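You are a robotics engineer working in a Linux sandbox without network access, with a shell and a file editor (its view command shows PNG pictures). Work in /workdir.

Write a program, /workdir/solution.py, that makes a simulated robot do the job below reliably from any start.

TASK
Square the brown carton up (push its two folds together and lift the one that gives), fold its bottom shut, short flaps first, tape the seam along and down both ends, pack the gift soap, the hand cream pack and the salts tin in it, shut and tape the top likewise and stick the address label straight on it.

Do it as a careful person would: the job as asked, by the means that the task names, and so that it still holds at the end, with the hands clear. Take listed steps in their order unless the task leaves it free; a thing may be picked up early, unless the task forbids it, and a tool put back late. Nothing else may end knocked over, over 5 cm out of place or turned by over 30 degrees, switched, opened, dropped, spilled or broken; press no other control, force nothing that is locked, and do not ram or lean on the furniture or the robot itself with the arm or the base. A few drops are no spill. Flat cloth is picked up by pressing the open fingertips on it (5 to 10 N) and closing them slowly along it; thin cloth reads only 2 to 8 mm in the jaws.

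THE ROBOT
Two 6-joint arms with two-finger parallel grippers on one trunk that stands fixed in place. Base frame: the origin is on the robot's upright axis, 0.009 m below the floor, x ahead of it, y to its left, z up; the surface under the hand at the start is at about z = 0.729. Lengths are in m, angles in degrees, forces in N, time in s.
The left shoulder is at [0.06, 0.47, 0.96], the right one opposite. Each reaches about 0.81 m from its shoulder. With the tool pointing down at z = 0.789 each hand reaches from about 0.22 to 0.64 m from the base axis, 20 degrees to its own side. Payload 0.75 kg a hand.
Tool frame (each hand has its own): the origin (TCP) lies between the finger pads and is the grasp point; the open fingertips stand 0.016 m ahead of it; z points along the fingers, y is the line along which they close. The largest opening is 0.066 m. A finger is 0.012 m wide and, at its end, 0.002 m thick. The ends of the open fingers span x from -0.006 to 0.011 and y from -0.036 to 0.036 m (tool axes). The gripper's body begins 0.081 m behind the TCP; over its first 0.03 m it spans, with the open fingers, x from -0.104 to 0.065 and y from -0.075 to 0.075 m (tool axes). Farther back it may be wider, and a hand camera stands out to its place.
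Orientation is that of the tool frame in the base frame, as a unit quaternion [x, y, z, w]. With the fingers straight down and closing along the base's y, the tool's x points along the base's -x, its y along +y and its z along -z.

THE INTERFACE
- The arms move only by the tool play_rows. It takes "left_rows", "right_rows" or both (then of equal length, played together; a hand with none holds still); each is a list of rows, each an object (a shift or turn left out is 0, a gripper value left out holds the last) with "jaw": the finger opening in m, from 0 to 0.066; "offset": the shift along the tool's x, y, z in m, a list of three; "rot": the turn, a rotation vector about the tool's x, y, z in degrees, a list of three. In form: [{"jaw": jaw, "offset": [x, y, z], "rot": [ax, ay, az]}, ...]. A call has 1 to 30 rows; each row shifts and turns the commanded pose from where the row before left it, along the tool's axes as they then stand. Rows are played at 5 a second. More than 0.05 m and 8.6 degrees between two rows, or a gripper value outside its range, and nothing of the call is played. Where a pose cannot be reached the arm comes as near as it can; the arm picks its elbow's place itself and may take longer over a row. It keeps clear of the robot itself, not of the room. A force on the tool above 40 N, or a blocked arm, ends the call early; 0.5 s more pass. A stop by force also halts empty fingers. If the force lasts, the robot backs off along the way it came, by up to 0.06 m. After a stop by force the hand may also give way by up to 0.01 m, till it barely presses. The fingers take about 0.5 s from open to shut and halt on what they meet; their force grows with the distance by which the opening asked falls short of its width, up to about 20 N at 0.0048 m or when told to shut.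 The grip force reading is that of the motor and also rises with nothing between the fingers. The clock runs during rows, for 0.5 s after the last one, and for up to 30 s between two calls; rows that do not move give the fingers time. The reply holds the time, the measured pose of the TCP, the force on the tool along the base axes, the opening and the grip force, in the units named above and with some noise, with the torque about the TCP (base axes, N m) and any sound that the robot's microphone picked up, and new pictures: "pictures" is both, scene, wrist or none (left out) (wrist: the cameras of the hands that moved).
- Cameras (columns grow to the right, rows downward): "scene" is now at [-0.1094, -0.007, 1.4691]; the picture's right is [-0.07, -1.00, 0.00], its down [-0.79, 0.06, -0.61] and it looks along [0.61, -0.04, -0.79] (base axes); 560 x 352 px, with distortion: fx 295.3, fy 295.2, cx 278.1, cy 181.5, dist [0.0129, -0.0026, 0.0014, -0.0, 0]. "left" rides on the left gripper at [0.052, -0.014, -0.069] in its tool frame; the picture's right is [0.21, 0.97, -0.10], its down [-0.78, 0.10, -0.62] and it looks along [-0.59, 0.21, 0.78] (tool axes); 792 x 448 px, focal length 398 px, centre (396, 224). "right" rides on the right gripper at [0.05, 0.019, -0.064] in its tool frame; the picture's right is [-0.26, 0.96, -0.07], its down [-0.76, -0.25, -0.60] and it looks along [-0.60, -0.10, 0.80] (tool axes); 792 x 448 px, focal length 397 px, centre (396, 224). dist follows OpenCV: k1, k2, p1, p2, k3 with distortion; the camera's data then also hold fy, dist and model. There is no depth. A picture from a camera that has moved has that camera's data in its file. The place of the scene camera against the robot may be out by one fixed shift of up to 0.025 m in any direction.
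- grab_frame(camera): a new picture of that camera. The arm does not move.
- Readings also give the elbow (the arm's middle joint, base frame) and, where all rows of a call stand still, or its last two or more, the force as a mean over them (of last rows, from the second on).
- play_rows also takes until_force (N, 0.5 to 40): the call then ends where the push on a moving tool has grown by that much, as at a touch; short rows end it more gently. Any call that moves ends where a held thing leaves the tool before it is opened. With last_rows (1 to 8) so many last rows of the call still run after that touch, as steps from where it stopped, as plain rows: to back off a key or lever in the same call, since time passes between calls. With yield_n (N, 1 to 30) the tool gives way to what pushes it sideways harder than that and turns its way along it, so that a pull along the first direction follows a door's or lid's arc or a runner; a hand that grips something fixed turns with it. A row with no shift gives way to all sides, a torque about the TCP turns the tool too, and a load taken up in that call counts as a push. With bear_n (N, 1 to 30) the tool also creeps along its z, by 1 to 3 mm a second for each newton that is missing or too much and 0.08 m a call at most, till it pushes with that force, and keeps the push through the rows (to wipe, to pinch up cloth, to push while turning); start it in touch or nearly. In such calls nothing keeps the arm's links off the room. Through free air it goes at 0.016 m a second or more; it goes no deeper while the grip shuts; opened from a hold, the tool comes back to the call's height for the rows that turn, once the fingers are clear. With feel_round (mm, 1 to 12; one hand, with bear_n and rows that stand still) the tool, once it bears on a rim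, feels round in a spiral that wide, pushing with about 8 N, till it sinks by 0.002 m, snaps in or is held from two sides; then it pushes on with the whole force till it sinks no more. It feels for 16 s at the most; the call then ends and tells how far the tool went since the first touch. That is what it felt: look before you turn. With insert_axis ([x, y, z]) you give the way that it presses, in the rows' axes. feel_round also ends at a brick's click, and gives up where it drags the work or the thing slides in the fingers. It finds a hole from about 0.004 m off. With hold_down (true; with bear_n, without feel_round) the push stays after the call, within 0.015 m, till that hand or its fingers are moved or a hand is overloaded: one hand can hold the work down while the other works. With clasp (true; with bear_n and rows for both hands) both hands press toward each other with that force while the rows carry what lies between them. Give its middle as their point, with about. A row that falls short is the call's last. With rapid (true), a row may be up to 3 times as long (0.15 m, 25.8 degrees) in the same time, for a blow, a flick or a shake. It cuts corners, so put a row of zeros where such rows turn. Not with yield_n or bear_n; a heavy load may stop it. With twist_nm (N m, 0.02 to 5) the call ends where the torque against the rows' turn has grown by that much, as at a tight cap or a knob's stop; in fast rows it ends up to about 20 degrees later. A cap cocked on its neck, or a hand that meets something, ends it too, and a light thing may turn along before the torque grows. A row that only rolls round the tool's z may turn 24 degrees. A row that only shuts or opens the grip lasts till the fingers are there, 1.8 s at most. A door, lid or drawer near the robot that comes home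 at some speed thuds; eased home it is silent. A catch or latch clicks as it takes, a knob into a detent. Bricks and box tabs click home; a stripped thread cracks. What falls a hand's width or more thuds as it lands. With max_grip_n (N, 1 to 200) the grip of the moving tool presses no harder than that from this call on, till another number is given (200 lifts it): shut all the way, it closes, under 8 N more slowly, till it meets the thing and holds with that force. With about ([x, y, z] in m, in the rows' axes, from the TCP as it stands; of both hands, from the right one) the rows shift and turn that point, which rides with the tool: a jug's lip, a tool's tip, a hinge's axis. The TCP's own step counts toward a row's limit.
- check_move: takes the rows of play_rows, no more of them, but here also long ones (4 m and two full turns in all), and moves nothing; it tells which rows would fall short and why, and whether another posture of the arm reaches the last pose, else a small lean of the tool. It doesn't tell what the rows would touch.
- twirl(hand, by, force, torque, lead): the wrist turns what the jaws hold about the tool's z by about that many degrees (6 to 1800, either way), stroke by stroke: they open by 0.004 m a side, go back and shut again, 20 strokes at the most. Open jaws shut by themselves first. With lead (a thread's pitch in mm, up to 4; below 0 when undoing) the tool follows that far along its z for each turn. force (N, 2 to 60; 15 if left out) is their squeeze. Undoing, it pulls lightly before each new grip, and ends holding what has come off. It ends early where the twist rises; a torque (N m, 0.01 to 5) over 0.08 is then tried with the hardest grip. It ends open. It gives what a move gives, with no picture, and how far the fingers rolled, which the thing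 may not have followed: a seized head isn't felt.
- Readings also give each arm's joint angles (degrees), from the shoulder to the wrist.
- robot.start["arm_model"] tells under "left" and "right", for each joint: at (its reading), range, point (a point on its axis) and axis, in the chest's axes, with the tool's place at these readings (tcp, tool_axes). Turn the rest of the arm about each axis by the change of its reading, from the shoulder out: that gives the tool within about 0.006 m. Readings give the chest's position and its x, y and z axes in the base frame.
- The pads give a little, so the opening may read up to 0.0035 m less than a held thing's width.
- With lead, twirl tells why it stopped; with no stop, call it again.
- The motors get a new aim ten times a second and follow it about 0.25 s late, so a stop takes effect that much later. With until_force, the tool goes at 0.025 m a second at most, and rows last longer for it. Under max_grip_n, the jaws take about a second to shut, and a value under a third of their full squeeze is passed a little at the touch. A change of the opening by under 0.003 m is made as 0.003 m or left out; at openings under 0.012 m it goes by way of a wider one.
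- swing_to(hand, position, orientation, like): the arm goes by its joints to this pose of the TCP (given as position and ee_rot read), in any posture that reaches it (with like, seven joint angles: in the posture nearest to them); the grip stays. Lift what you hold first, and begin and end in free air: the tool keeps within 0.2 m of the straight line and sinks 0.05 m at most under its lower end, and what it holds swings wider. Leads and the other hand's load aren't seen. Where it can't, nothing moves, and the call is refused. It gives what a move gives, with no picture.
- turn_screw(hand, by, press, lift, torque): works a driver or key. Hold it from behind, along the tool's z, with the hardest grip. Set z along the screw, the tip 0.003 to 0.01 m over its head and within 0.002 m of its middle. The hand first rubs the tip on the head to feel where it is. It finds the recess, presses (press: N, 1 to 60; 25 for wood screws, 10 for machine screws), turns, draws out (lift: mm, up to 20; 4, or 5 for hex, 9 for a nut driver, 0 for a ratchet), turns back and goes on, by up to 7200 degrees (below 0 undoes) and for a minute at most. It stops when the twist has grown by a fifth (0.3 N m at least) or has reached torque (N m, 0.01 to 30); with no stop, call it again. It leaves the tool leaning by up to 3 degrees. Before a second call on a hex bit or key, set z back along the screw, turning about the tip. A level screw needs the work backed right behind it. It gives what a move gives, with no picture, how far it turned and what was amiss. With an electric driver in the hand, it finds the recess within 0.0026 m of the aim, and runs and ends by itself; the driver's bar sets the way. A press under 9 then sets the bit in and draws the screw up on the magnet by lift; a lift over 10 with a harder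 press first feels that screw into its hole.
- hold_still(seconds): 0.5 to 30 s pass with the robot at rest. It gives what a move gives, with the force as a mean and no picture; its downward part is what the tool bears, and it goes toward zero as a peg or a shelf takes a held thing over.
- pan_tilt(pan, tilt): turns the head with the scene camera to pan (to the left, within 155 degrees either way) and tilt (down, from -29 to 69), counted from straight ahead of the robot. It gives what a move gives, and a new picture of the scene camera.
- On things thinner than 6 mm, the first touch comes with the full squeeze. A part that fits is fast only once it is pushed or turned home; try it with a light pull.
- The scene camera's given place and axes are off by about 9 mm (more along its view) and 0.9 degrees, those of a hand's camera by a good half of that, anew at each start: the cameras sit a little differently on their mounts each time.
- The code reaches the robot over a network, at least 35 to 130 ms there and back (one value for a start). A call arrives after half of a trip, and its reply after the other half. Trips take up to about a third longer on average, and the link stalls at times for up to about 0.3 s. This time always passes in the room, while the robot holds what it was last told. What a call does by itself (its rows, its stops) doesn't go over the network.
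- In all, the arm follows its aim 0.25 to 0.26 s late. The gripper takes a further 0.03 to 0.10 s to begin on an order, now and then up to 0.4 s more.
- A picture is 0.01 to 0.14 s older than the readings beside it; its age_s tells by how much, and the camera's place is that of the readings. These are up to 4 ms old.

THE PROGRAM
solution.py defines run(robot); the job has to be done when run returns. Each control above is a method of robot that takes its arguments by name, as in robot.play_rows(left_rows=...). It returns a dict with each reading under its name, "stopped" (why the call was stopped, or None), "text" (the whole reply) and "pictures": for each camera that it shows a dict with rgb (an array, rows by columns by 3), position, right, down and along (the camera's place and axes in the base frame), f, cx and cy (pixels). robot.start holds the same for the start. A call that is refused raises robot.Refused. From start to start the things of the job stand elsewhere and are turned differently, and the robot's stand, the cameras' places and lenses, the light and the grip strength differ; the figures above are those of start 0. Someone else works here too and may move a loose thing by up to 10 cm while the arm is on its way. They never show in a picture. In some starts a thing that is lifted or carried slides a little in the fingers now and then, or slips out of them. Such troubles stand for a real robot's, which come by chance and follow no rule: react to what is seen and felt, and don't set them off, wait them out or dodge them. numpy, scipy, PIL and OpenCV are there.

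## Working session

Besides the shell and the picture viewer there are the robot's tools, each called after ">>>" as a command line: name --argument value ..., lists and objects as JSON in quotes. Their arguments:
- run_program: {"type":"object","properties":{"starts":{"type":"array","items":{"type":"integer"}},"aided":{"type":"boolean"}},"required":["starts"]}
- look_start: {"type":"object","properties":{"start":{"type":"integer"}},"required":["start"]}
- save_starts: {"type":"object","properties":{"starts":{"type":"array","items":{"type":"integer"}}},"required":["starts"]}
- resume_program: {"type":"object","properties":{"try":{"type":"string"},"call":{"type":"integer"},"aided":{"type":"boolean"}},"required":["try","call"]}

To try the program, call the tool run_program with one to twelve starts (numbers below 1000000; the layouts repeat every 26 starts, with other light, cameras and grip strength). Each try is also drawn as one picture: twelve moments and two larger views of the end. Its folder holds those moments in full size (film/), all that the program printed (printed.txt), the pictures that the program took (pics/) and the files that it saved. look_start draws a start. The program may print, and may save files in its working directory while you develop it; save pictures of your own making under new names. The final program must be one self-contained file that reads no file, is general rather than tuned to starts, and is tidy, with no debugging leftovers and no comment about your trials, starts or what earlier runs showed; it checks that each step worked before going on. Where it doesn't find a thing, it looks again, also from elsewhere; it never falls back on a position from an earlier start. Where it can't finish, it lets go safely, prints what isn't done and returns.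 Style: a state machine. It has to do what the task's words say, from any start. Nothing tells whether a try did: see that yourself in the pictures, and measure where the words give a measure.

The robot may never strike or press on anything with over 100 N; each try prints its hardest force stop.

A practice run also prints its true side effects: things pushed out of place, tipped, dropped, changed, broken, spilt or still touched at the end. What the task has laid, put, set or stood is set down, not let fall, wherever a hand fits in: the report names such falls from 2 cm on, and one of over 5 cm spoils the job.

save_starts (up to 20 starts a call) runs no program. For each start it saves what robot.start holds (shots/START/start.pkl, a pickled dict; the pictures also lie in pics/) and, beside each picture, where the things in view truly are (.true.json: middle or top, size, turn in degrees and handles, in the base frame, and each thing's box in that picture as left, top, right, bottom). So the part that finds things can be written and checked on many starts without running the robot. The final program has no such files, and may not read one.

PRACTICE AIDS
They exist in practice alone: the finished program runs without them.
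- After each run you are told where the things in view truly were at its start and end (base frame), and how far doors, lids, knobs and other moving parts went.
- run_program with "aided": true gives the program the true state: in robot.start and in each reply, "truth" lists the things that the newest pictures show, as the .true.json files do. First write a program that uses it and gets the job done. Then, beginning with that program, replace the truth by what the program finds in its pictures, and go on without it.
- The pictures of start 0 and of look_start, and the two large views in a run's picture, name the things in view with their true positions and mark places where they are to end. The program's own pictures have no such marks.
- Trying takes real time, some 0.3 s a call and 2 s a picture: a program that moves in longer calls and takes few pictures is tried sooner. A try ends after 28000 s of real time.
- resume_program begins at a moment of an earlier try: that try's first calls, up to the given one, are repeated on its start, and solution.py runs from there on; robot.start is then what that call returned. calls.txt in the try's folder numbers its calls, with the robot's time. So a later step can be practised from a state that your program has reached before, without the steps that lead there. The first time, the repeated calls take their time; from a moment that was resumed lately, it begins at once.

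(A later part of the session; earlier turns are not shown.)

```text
truly, at the start (base frame, m): brown carton middle [0.431, 0.143, 0.718], turned -101.0 degrees; gift soap middle [0.48, 0.373, 0.737], turned -151.0 degrees; brown carton inside top [0.387, 0.152, 0.795], turned -101.0 degrees; hand cream pack middle [0.434, 0.428, 0.739], turned -137.0 degrees; salts tin middle [0.391, 0.481, 0.744], turned -116.0 degrees; address label middle [0.482, -0.368, 0.8], turned -93.0 degrees; brown carton back bottom flap middle [0.316, 0.012, 0.728], turned to 0.0 degrees (shut 90.0, open 0.0); brown carton back wall middle [0.404, -0.004, 0.728], turned to 178.0 degrees (shut 90.0, open 0.0); brown carton front bottom flap middle [0.344, 0.16, 0.718], turned to 0.0 degrees (shut 90.0, open 0.0); brown carton left bottom flap middle [0.354, 0.193, 0.725], turned to 0.0 degrees (shut 90.0, open 0.0); brown carton back top flap middle [0.491, -0.02, 0.728], turned to 0.0 degrees (shut 90.0, open 0.0); brown carton left wall middle [0.438, 0.178, 0.725], turned to 2.0 degrees (shut 90.0, open 0.0); order tray middle [0.44, 0.438, 0.723], turned 38.0 degrees; brown carton front top flap middle [0.518, 0.127, 0.718], turned to 0.0 degrees (shut 90.0, open 0.0); brown carton left top flap middle [0.521, 0.162, 0.725], turned to 0.0 degrees (shut 90.0, open 0.0); red tape gun middle [0.482, -0.222, 0.754], turned -3.0 degrees
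truly, at the end (base frame, m): brown carton middle [0.418, 0.074, 0.769], turned -24.0 degrees; address label middle [0.385, -0.027, 0.822], turned -114.0 degrees; brown carton left top flap middle [0.323, 0.034, 0.816], turned to 89.9 degrees (shut 90.0, open 0.0); brown carton back top flap middle [0.377, -0.034, 0.82], turned to 90.2 degrees (shut 90.0, open 0.0); brown carton front top flap middle [0.403, 0.039, 0.82], turned to 90.2 degrees (shut 90.0, open 0.0); brown carton back wall middle [0.361, -0.069, 0.769], turned to 92.6 degrees (shut 90.0, open 0.0); label feeder middle [0.508, -0.369, 0.762], turned -93.0 degrees; red tape gun middle [0.483, -0.218, 0.754], turned 3.0 degrees; tape board middle [0.48, -0.298, 0.721], turned -93.0 degrees; brown carton left wall middle [0.288, 0.048, 0.769], turned to 87.4 degrees (shut 90.0, open 0.0); brown carton right top flap middle [0.456, -0.03, 0.816], turned to 89.9 degrees (shut 90.0, open 0.0); order tray middle [0.44, 0.438, 0.723], turned 38.0 degrees; brown carton right wall middle [0.492, -0.044, 0.769], turned to 87.4 degrees (shut 90.0, open 0.0)
truly, parts that move: brown carton back bottom flap turns from 90 (shut) to 0 (open) degrees: 0 at the start, -7.2 to 90.4 on the way, 90 at the end; brown carton back wall turns from 90 (shut) to 0 (open) degrees: 178 at the start, 45 to 178 on the way, 92.6 at the end; brown carton front bottom flap turns from 90 (shut) to 0 (open) degrees: 0 at the start, 0 to 90.3 on the way, 90 at the end; brown carton left bottom flap turns from 90 (shut) to 0 (open) degrees: 0 at the start, 0 to 145.1 on the way, 89.8 at the end; brown carton back top flap turns from 90 (shut) to 0 (open) degrees: 0 at the start, -0.8 to 90.3 on the way, 90.2 at the end; brown carton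 left wall turns from 90 (shut) to 0 (open) degrees: 2 at the start, 2 to 135 on the way, 87.4 at the end; brown carton front top flap turns from 90 (shut) to 0 (open) degrees: 0 at the start, 0 to 90.3 on the way, 90.2 at the end; brown carton left top flap turns from 90 (shut) to 0 (open) degrees: 0 at the start, 0 to 128.1 on the way, 89.9 at the end

start 187: the program ran to its end; ended at 1144 s after 762 calls; force stops 0; side effects: none; picture: runs/102_start187/film.png
truly, at the start (base frame, m): brown carton middle [0.402, 0.048, 0.716], turned -101.0 degrees; gift soap middle [0.486, 0.334, 0.734], turned -88.0 degrees; brown carton inside top [0.358, 0.056, 0.793], turned -101.0 degrees; hand cream pack middle [0.37, 0.352, 0.736], turned -81.0 degrees; salts tin middle [0.312, 0.325, 0.741], turned -119.0 degrees; address label middle [0.43, -0.434, 0.798], turned -96.0 degrees; brown carton back wall middle [0.375, -0.099, 0.725], turned to 178.0 degrees (shut 90.0, open 0.0); brown carton back bottom flap middle [0.287, -0.083, 0.725], turned to 0.0 degrees (shut 90.0, open 0.0); brown carton front bottom flap middle [0.315, 0.064, 0.716], turned to 0.0 degrees (shut 90.0, open 0.0); brown carton left wall middle [0.408, 0.083, 0.723], turned to 2.0 degrees (shut 90.0, open 0.0); brown carton back top flap middle [0.462, -0.115, 0.725], turned to 0.0 degrees (shut 90.0, open 0.0); brown carton left bottom flap middle [0.325, 0.098, 0.723], turned to 0.0 degrees (shut 90.0, open 0.0); brown carton front top flap middle [0.489, 0.032, 0.716], turned to 0.0 degrees (shut 90.0, open 0.0); brown carton left top flap middle [0.492, 0.067, 0.723], turned to 0.0 degrees (shut 90.0, open 0.0); order tray middle [0.392, 0.346, 0.72], turned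 92.0 degrees; carton leaflet middle [0.674, 0.369, 0.847], turned -88.0 degrees
truly, at the end (base frame, m): brown carton middle [0.419, 0.06, 0.767], turned -25.0 degrees; address label middle [0.386, -0.044, 0.819], turned -114.0 degrees; red tape gun middle [0.442, -0.289, 0.751], turned -2.0 degrees; brown carton left top flap middle [0.323, 0.02, 0.814], turned to 89.9 degrees (shut 90.0, open 0.0); order tray middle [0.393, 0.346, 0.72], turned 92.0 degrees; brown carton front top flap middle [0.403, 0.025, 0.817], turned to 90.2 degrees (shut 90.0, open 0.0); brown carton back top flap middle [0.377, -0.048, 0.817], turned to 90.2 degrees (shut 90.0, open 0.0); label feeder middle [0.456, -0.437, 0.76], turned -96.0 degrees; tape board middle [0.432, -0.364, 0.718], turned -96.0 degrees; brown carton back wall middle [0.361, -0.083, 0.767], turned to 92.4 degrees (shut 90.0, open 0.0); brown carton left wall middle [0.288, 0.035, 0.767], turned to 87.6 degrees (shut 90.0, open 0.0); brown carton right top flap middle [0.456, -0.043, 0.814], turned to 89.9 degrees (shut 90.0, open 0.0); brown carton right wall middle [0.492, -0.058, 0.767], turned to 87.6 degrees (shut 90.0, open 0.0); brown carton back bottom flap middle [0.377, -0.048, 0.716], turned to 90.0 degrees (shut 90.0, open 0.0); carton leaflet middle [0.674, 0.369, 0.847], turned -88.0 degrees
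truly, parts that move: brown carton back wall turns from 90 (shut) to 0 (open) degrees: 178 at the start, 45 to 178 on the way, 92.4 at the end; brown carton back bottom flap turns from 90 (shut) to 0 (open) degrees: 0 at the start, -4.7 to 90.3 on the way, 90 at the end; brown carton front bottom flap turns from 90 (shut) to 0 (open) degrees: 0 at the start, 0 to 90.3 on the way, 90 at the end; brown carton left wall turns from 90 (shut) to 0 (open) degrees: 2 at the start, 2 to 135 on the way, 87.6 at the end; brown carton back top flap turns from 90 (shut) to 0 (open) degrees: 0 at the start, -2.7 to 90.3 on the way, 90.2 at the end; brown carton left bottom flap turns from 90 (shut) to 0 (open) degrees: 0 at the start, 0 to 147 on the way, 89.8 at the end; brown carton front top flap turns from 90 (shut) to 0 (open) degrees: 0 at the start, -0.1 to 90.3 on the way, 90.2 at the end; brown carton left top flap turns from 90 (shut) to 0 (open) degrees: 0 at the start, 0 to 126.4 on the way, 89.9 at the end

start 188: the program ran to its end; ended at 1124 s after 754 calls; force stops 0; side effects: none; picture: runs/102_start188/film.png
truly, at the start (base frame, m): brown carton middle [0.425, 0.067, 0.725], turned -88.0 degrees; gift soap middle [0.527, 0.392, 0.745], turned -29.0 degrees; brown carton inside top [0.38, 0.066, 0.802], turned -88.0 degrees; hand cream pack middle [0.502, 0.33, 0.747], turned -36.0 degrees; salts tin middle [0.436, 0.286, 0.751], turned -50.0 degrees; address label middle [0.47, -0.418, 0.806], turned -86.0 degrees; brown carton back bottom flap middle [0.341, -0.085, 0.734], turned to 0.0 degrees (shut 90.0, open 0.0); brown carton back wall middle [0.429, -0.082, 0.734], turned to 178.0 degrees (shut 90.0, open 0.0);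 brown carton front bottom flap middle [0.336, 0.065, 0.725], turned to 0.0 degrees (shut 90.0, open 0.0); brown carton left bottom flap middle [0.339, 0.1, 0.732], turned to 0.0 degrees (shut 90.0, open 0.0); brown carton left wall middle [0.424, 0.102, 0.732], turned to 2.0 degrees (shut 90.0, open 0.0); brown carton back top flap middle [0.518, -0.08, 0.734], turned to 0.0 degrees (shut 90.0, open 0.0); brown carton front top flap middle [0.513, 0.07, 0.725], turned to 0.0 degrees (shut 90.0, open 0.0); brown carton left top flap middle [0.509, 0.105, 0.732], turned to 0.0 degrees (shut 90.0, open 0.0); red tape gun middle [0.453, -0.273, 0.76], turned 4.0 degrees; order tray middle [0.496, 0.343, 0.73], turned 134.0 degrees
truly, at the end (base frame, m): brown carton middle [0.422, 0.055, 0.776], turned -25.0 degrees; address label middle [0.386, -0.045, 0.828], turned -115.0 degrees; brown carton left top flap middle [0.326, 0.017, 0.823], turned to 89.9 degrees (shut 90.0, open 0.0); brown carton back top flap middle [0.379, -0.052, 0.826], turned to 90.2 degrees (shut 90.0, open 0.0); red tape gun middle [0.46, -0.275, 0.76], turned 7.0 degrees; brown carton front top flap middle [0.406, 0.021, 0.826], turned to 90.2 degrees (shut 90.0, open 0.0); brown carton back wall middle [0.362, -0.087, 0.776], turned to 92.6 degrees (shut 90.0, open 0.0); brown carton left wall middle [0.291, 0.032, 0.776], turned to 87.4 degrees (shut 90.0, open 0.0); tape board middle [0.46, -0.348, 0.727], turned -86.0 degrees; label feeder middle [0.496, -0.416, 0.769], turned -86.0 degrees; brown carton right top flap middle [0.458, -0.049, 0.823], turned to 89.9 degrees (shut 90.0, open 0.0); order tray middle [0.496, 0.343, 0.73], turned 134.0 degrees; brown carton right wall middle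 [0.493, -0.064, 0.776], turned to 87.4 degrees (shut 90.0, open 0.0)
truly, parts that move: brown carton back bottom flap turns from 90 (shut) to 0 (open) degrees: 0 at the start, -6.9 to 90.3 on the way, 90 at the end; brown carton back wall turns from 90 (shut) to 0 (open) degrees: 178 at the start, 45 to 178 on the way, 92.6 at the end; brown carton front bottom flap turns from 90 (shut) to 0 (open) degrees: 0 at the start, 0 to 90.3 on the way, 90 at the end; brown carton left bottom flap turns from 90 (shut) to 0 (open) degrees: 0 at the start, 0 to 145.2 on the way, 89.8 at the end; brown carton left wall turns from 90 (shut) to 0 (open) degrees: 2 at the start, 2 to 135 on the way, 87.4 at the end; brown carton back top flap turns from 90 (shut) to 0 (open) degrees: 0 at the start, -2.9 to 90.3 on the way, 90.2 at the end; brown carton front top flap turns from 90 (shut) to 0 (open) degrees: 0 at the start, -0.3 to 90.3 on the way, 90.2 at the end; brown carton left top flap turns from 90 (shut) to 0 (open) degrees: 0 at the start, 0 to 126.9 on the way, 89.9 at the end
```

```bash
cd /workdir && ./py fv.py 102
```

```text
runs/102_start177 2 1 
runs/102_start178 2 1 
runs/102_start179 2 1 
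runs/102_start180 2 1 
runs/102_start181 2 1 
runs/102_start182 2 1 
runs/102_start183 2 2 take_good: the gift soap is not to be seen; 
runs/102_start184 2 1 
runs/102_start185 2 1 
runs/102_start186 2 1 
runs/102_start187 2 1 
runs/102_start188 2 1 
```

View /workdir/tmp/a.png

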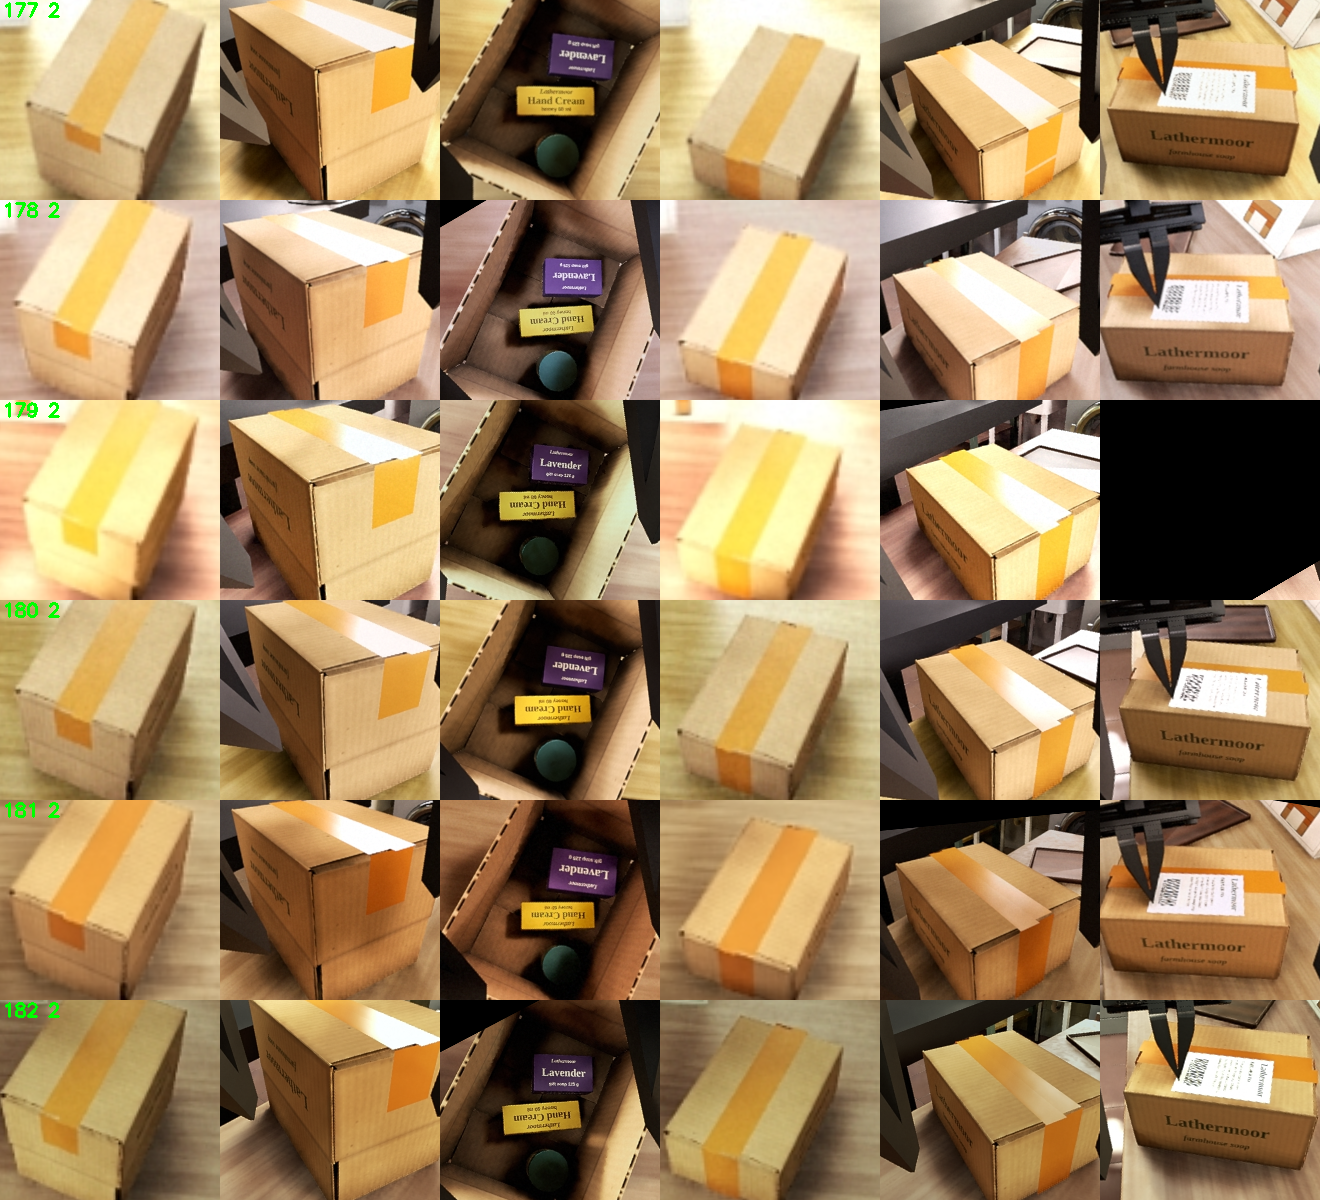

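View /workdir/tmp/b.png

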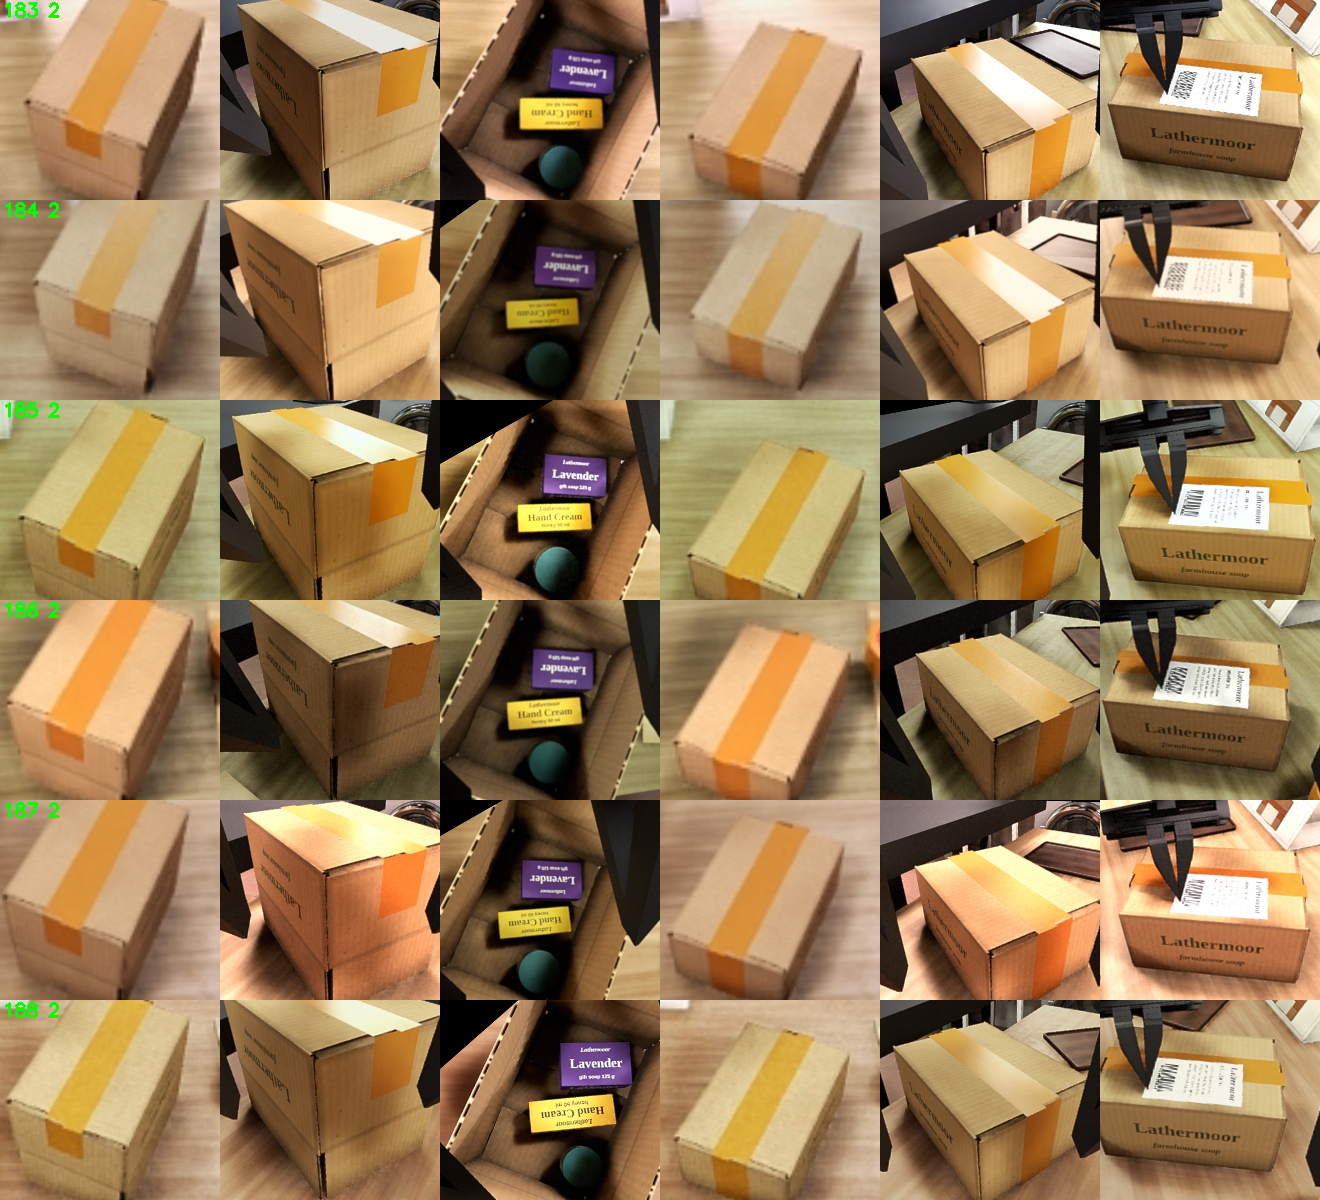

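View /workdir/runs/102_start179/film.png

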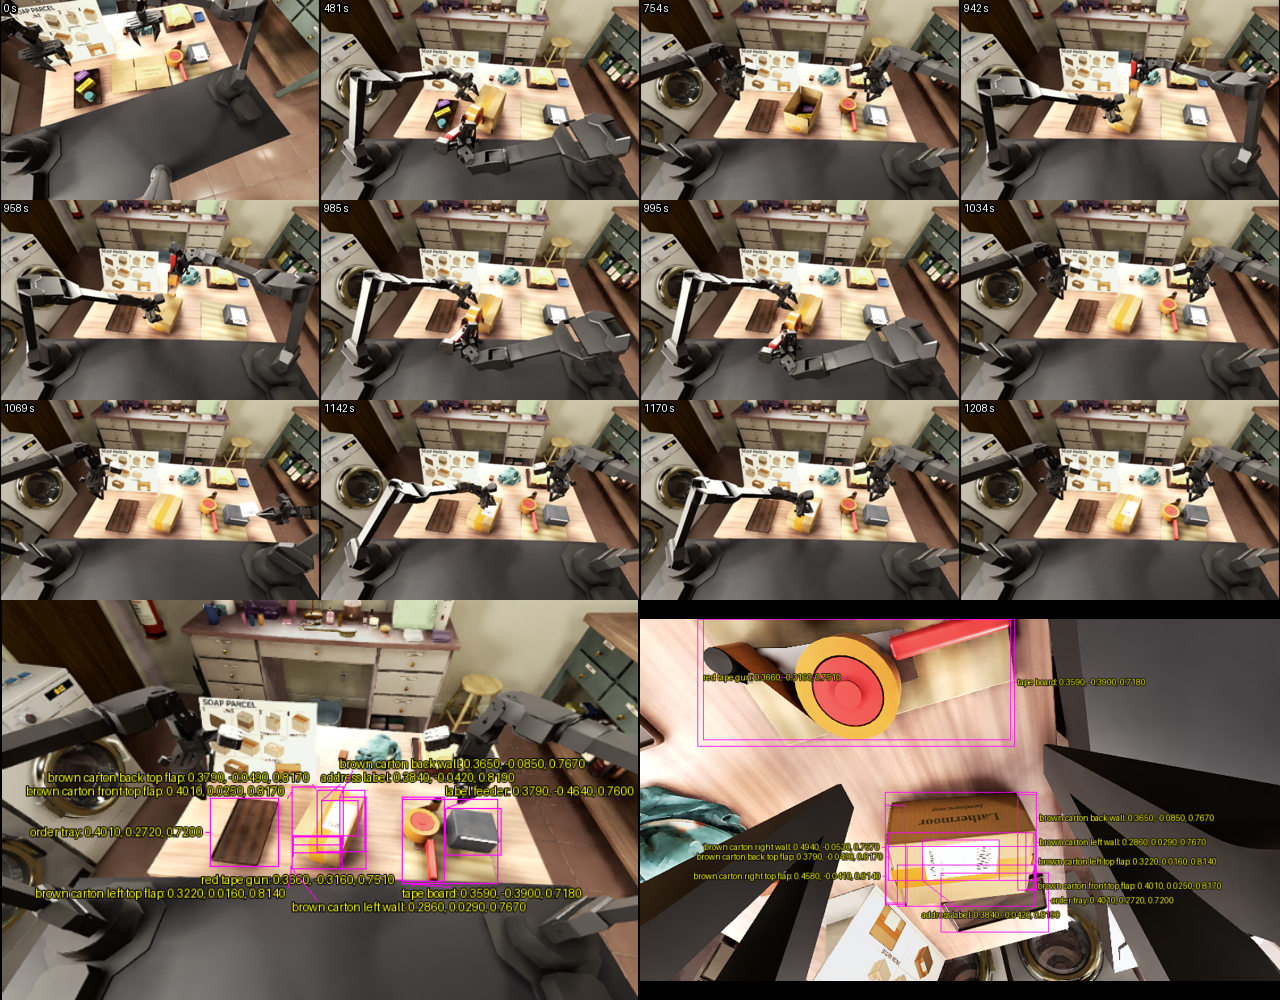

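>>> run_program --starts '[189,190]'

```text
start 189: the program ran to its end; ended at 1204 s after 752 calls; force stops 0; side effects: none; picture: runs/103_start189/film.png
truly, at the start (base frame, m): brown carton middle [0.464, 0.043, 0.718], turned -86.0 degrees; gift soap middle [0.418, 0.239, 0.737], turned -161.0 degrees; brown carton inside top [0.42, 0.04, 0.795], turned -86.0 degrees; hand cream pack middle [0.37, 0.306, 0.738], turned -147.0 degrees; salts tin middle [0.331, 0.403, 0.743], turned -54.0 degrees; address label middle [0.542, -0.44, 0.8], turned -86.0 degrees; brown carton left bottom flap middle [0.377, 0.072, 0.725], turned to 0.0 degrees (shut 90.0, open 0.0); order tray middle [0.38, 0.322, 0.723], turned 22.0 degrees; brown carton left wall middle [0.462, 0.078, 0.725], turned to 2.0 degrees (shut 90.0, open 0.0); brown carton front bottom flap middle [0.376, 0.037, 0.718], turned to 0.0 degrees (shut 90.0, open 0.0); brown carton back bottom flap middle [0.386, -0.113, 0.728], turned to 0.0 degrees (shut 90.0, open 0.0); brown carton left top flap middle [0.547, 0.083, 0.725], turned to 0.0 degrees (shut 90.0, open 0.0); brown carton front top flap middle [0.553, 0.048, 0.718], turned to 0.0 degrees (shut 90.0, open 0.0); brown carton back wall middle [0.474, -0.107, 0.728], turned to 178.0 degrees (shut 90.0, open 0.0); carton leaflet middle [0.704, 0.288, 0.849], turned -85.0 degrees; brown carton back top flap middle [0.563, -0.101, 0.728], turned to 0.0 degrees (shut 90.0, open 0.0)
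truly, at the end (base frame, m): brown carton middle [0.417, 0.057, 0.769], turned -26.0 degrees; address label middle [0.38, -0.045, 0.822], turned -114.0 degrees; order tray middle [0.38, 0.323, 0.723], turned 22.0 degrees; brown carton left top flap middle [0.321, 0.02, 0.816], turned to 89.9 degrees (shut 90.0, open 0.0); brown carton back top flap middle [0.373, -0.05, 0.82], turned to 90.2 degrees (shut 90.0, open 0.0); brown carton front top flap middle [0.401, 0.022, 0.82], turned to 90.2 degrees (shut 90.0, open 0.0); brown carton back wall middle [0.356, -0.084, 0.769], turned to 92.6 degrees (shut 90.0, open 0.0); brown carton left wall middle [0.286, 0.035, 0.769], turned to 87.4 degrees (shut 90.0, open 0.0); brown carton right top flap middle [0.452, -0.047, 0.816], turned to 89.9 degrees (shut 90.0, open 0.0); red tape gun middle [0.523, -0.289, 0.754], turned 9.0 degrees; tape board middle [0.531, -0.37, 0.721], turned -86.0 degrees; brown carton right wall middle [0.487, -0.063, 0.769], turned to 87.4 degrees (shut 90.0, open 0.0); label feeder middle [0.568, -0.438, 0.762], turned -86.0 degrees; carton leaflet middle [0.704, 0.288, 0.849], turned -85.0 degrees
truly, parts that move: brown carton left bottom flap turns from 90 (shut) to 0 (open) degrees: 0 at the start, 0 to 145 on the way, 89.8 at the end; brown carton left wall turns from 90 (shut) to 0 (open) degrees: 2 at the start, 2 to 135 on the way, 87.4 at the end; brown carton front bottom flap turns from 90 (shut) to 0 (open) degrees: 0 at the start, 0 to 90.3 on the way, 90 at the end; brown carton back bottom flap turns from 90 (shut) to 0 (open) degrees: 0 at the start, -5.4 to 90.3 on the way, 90 at the end; brown carton left top flap turns from 90 (shut) to 0 (open) degrees: 0 at the start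, 0 to 126.8 on the way, 89.9 at the end; brown carton front top flap turns from 90 (shut) to 0 (open) degrees: 0 at the start, 0 to 90.3 on the way, 90.2 at the end; brown carton back wall turns from 90 (shut) to 0 (open) degrees: 178 at the start, 45 to 178 on the way, 92.6 at the end; brown carton back top flap turns from 90 (shut) to 0 (open) degrees: 0 at the start, -2.7 to 90.3 on the way, 90.2 at the end

start 190: the program ran to its end; ended at 1156 s after 758 calls; force stops 0; side effects: none; picture: runs/103_start190/film.png
truly, at the start (base frame, m): brown carton middle [0.4, 0.066, 0.721], turned -102.0 degrees; gift soap middle [0.569, 0.361, 0.741], turned -28.0 degrees; brown carton inside top [0.356, 0.076, 0.798], turned -102.0 degrees; hand cream pack middle [0.489, 0.373, 0.742], turned -104.0 degrees; salts tin middle [0.412, 0.334, 0.748], turned 90.0 degrees; address label middle [0.424, -0.439, 0.803], turned -97.0 degrees; brown carton back bottom flap middle [0.281, -0.061, 0.73], turned to 0.0 degrees (shut 90.0, open 0.0); brown carton back wall middle [0.368, -0.08, 0.73], turned to 178.0 degrees (shut 90.0, open 0.0); brown carton front bottom flap middle [0.313, 0.085, 0.721], turned to 0.0 degrees (shut 90.0, open 0.0); brown carton back top flap middle [0.454, -0.099, 0.73], turned to 0.0 degrees (shut 90.0, open 0.0); brown carton left bottom flap middle [0.324, 0.118, 0.728], turned to 0.0 degrees (shut 90.0, open 0.0); brown carton left wall middle [0.407, 0.1, 0.728], turned to 2.0 degrees (shut 90.0, open 0.0); brown carton front top flap middle [0.486, 0.047, 0.721], turned to 0.0 degrees (shut 90.0, open 0.0); brown carton left top flap middle [0.49, 0.082, 0.728], turned to 0.0 degrees (shut 90.0, open 0.0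); red tape gun middle [0.435, -0.294, 0.757], turned -7.0 degrees; order tray middle [0.491, 0.369, 0.725], turned 95.0 degrees
truly, at the end (base frame, m): brown carton middle [0.428, 0.049, 0.772], turned -26.0 degrees; address label middle [0.392, -0.052, 0.825], turned -114.0 degrees; red tape gun middle [0.433, -0.299, 0.757], turned -5.0 degrees; brown carton left top flap middle [0.331, 0.012, 0.819], turned to 89.9 degrees (shut 90.0, open 0.0); brown carton back top flap middle [0.383, -0.057, 0.823], turned to 90.1 degrees (shut 90.0, open 0.0); label feeder middle [0.45, -0.442, 0.765], turned -97.0 degrees; tape board middle [0.428, -0.369, 0.724], turned -97.0 degrees; brown carton front top flap middle [0.411, 0.015, 0.823], turned to 90.2 degrees (shut 90.0, open 0.0); brown carton back wall middle [0.366, -0.092, 0.772], turned to 92.5 degrees (shut 90.0, open 0.0); brown carton left wall middle [0.296, 0.028, 0.772], turned to 87.5 degrees (shut 90.0, open 0.0); brown carton right top flap middle [0.463, -0.055, 0.819], turned to 89.9 degrees (shut 90.0, open 0.0); order tray middle [0.491, 0.369, 0.725], turned 95.0 degrees; brown carton right wall middle [0.497, -0.07, 0.772], turned to 87.5 degrees (shut 90.0, open 0.0); brown carton back bottom flap middle [0.383, -0.057, 0.721], turned to 90.0 degrees (shut 90.0, open 0.0)
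truly, parts that move: brown carton back bottom flap turns from 90 (shut) to 0 (open) degrees: 0 at the start, -5.5 to 90.3 on the way, 90 at the end; brown carton back wall turns from 90 (shut) to 0 (open) degrees: 178 at the start, 45 to 178 on the way, 92.5 at the end; brown carton front bottom flap turns from 90 (shut) to 0 (open) degrees: 0 at the start, -0.3 to 90.3 on the way, 90 at the end; brown carton back top flap turns from 90 (shut) to 0 (open) degrees: 0 at the start, -2.5 to 90.2 on the way, 90.1 at the end; brown carton left bottom flap turns from 90 (shut) to 0 (open) degrees: 0 at the start, 0 to 145.3 on the way, 89.8 at the end; brown carton left wall turns from 90 (shut) to 0 (open) degrees: 2 at the start, 2 to 135 on the way, 87.5 at the end; brown carton front top flap turns from 90 (shut) to 0 (open) degrees: 0 at the start, 0 to 90.3 on the way, 90.2 at the end; brown carton left top flap turns from 90 (shut) to 0 (open) degrees: 0 at the start, 0 to 124.6 on the way, 89.9 at the end
```

```bash
cd /workdir && ./py fv.py 103; cmp solution.py tmp/final_v2.py && cmp solution.py runs/103_start190/solution.py && echo "same file"; sed -n 1,32p solution.py; grep -n "#" solution.py | grep -v "# -----" | cut -c1-170
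```

```text
runs/103_start189 2 1 
runs/103_start190 2 1 
same file
"""Makes up a gift parcel: squares, closes and tapes a carton, packs it, shuts it and labels it."""
import collections
import contextlib
import copy
import functools
import itertools
import math

import cv2
import numpy as np
from scipy import ndimage, optimize, sparse, spatial
from scipy.sparse.csgraph import connected_components
from scipy.spatial.transform import Rotation

# ---------------------------------------------------------------- geometry

EX, EY, EZ = np.eye(3)


class Trouble(Exception):
    """A step cannot go on as it is."""


class Unseen(Trouble):
    """A thing is not found in the pictures."""


def vec(*values):
    return np.array(values, float)


def unit(v):
120:JOINT_DRAG = vec(0.12, 0.55, 0.35, 0.15, 0.26, 0.22)  # degrees by which friction holds a joint back
121:JOINT_GIVE = vec(0.75, 0.2, 0.25, 1.5, 0.7, 5.0)  # degrees that a joint gives for each N m
207:        self.zero = np.zeros(6)  # true joint angles less the readings
208:        self.base = np.eye(4)  # how the whole arm leans about its shoulder
216:        self.read_joints = np.delete(np.array(reply[hand + "_joint angles"], float), 2)  # the third of seven is fixed
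408:# How far the joints' zeros, a hand camera's mount and the arm's lean, and the scene camera's mount, may be out.
550:        S -= np.tensordot(W @ doubt, W, ([0, 2], [0, 2]))  # the normal equations without the landmarks
564:        self.mount = {camera: np.eye(4) for camera in ("left", "right", "scene")}  # true camera in the given one
627:# A shape is a list of prisms; a prism is its two end polygons, as an array of 2 x corners x 3.
768:# In the tape gun's frame, x points to its nose and y toward the roll.
795:        self.flaps = np.array(flaps, float)  # how far each is folded in, by end and side
1063:# The fingertip's way over a flap: how far inward of its hinge and above it, and how hard it pushes.
1066:# For each of the goods: where the hand lets it go in the carton, which way the fingers slant and how much.
1127:        self.maybe = []  # how else the carton may stand, while it is being moved
1128:        self.flaps_held, self.strips = False, 0  # strips: how often the upper end has been taped
1131:        self.misses = collections.Counter()  # how often in a row each state has not found a thing
1466:            # In the air the tube would hang on the opened fingers, so it is laid back first.
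1672:        # Rub the tape's end on the far wall till it is heard to pay out; roll it down, then up to the edge.
1684:        # Along the seam; half way, the left hand steps off it onto the left flap.
1696:        # Down the near wall; tipping the gun there brings its blade through the tape.
```

View /workdir/tmp/a.png

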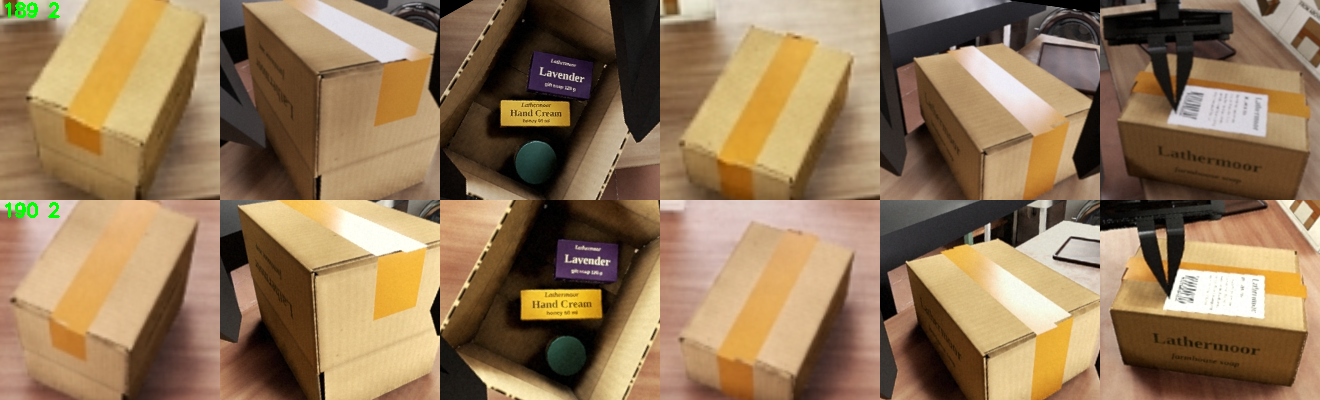

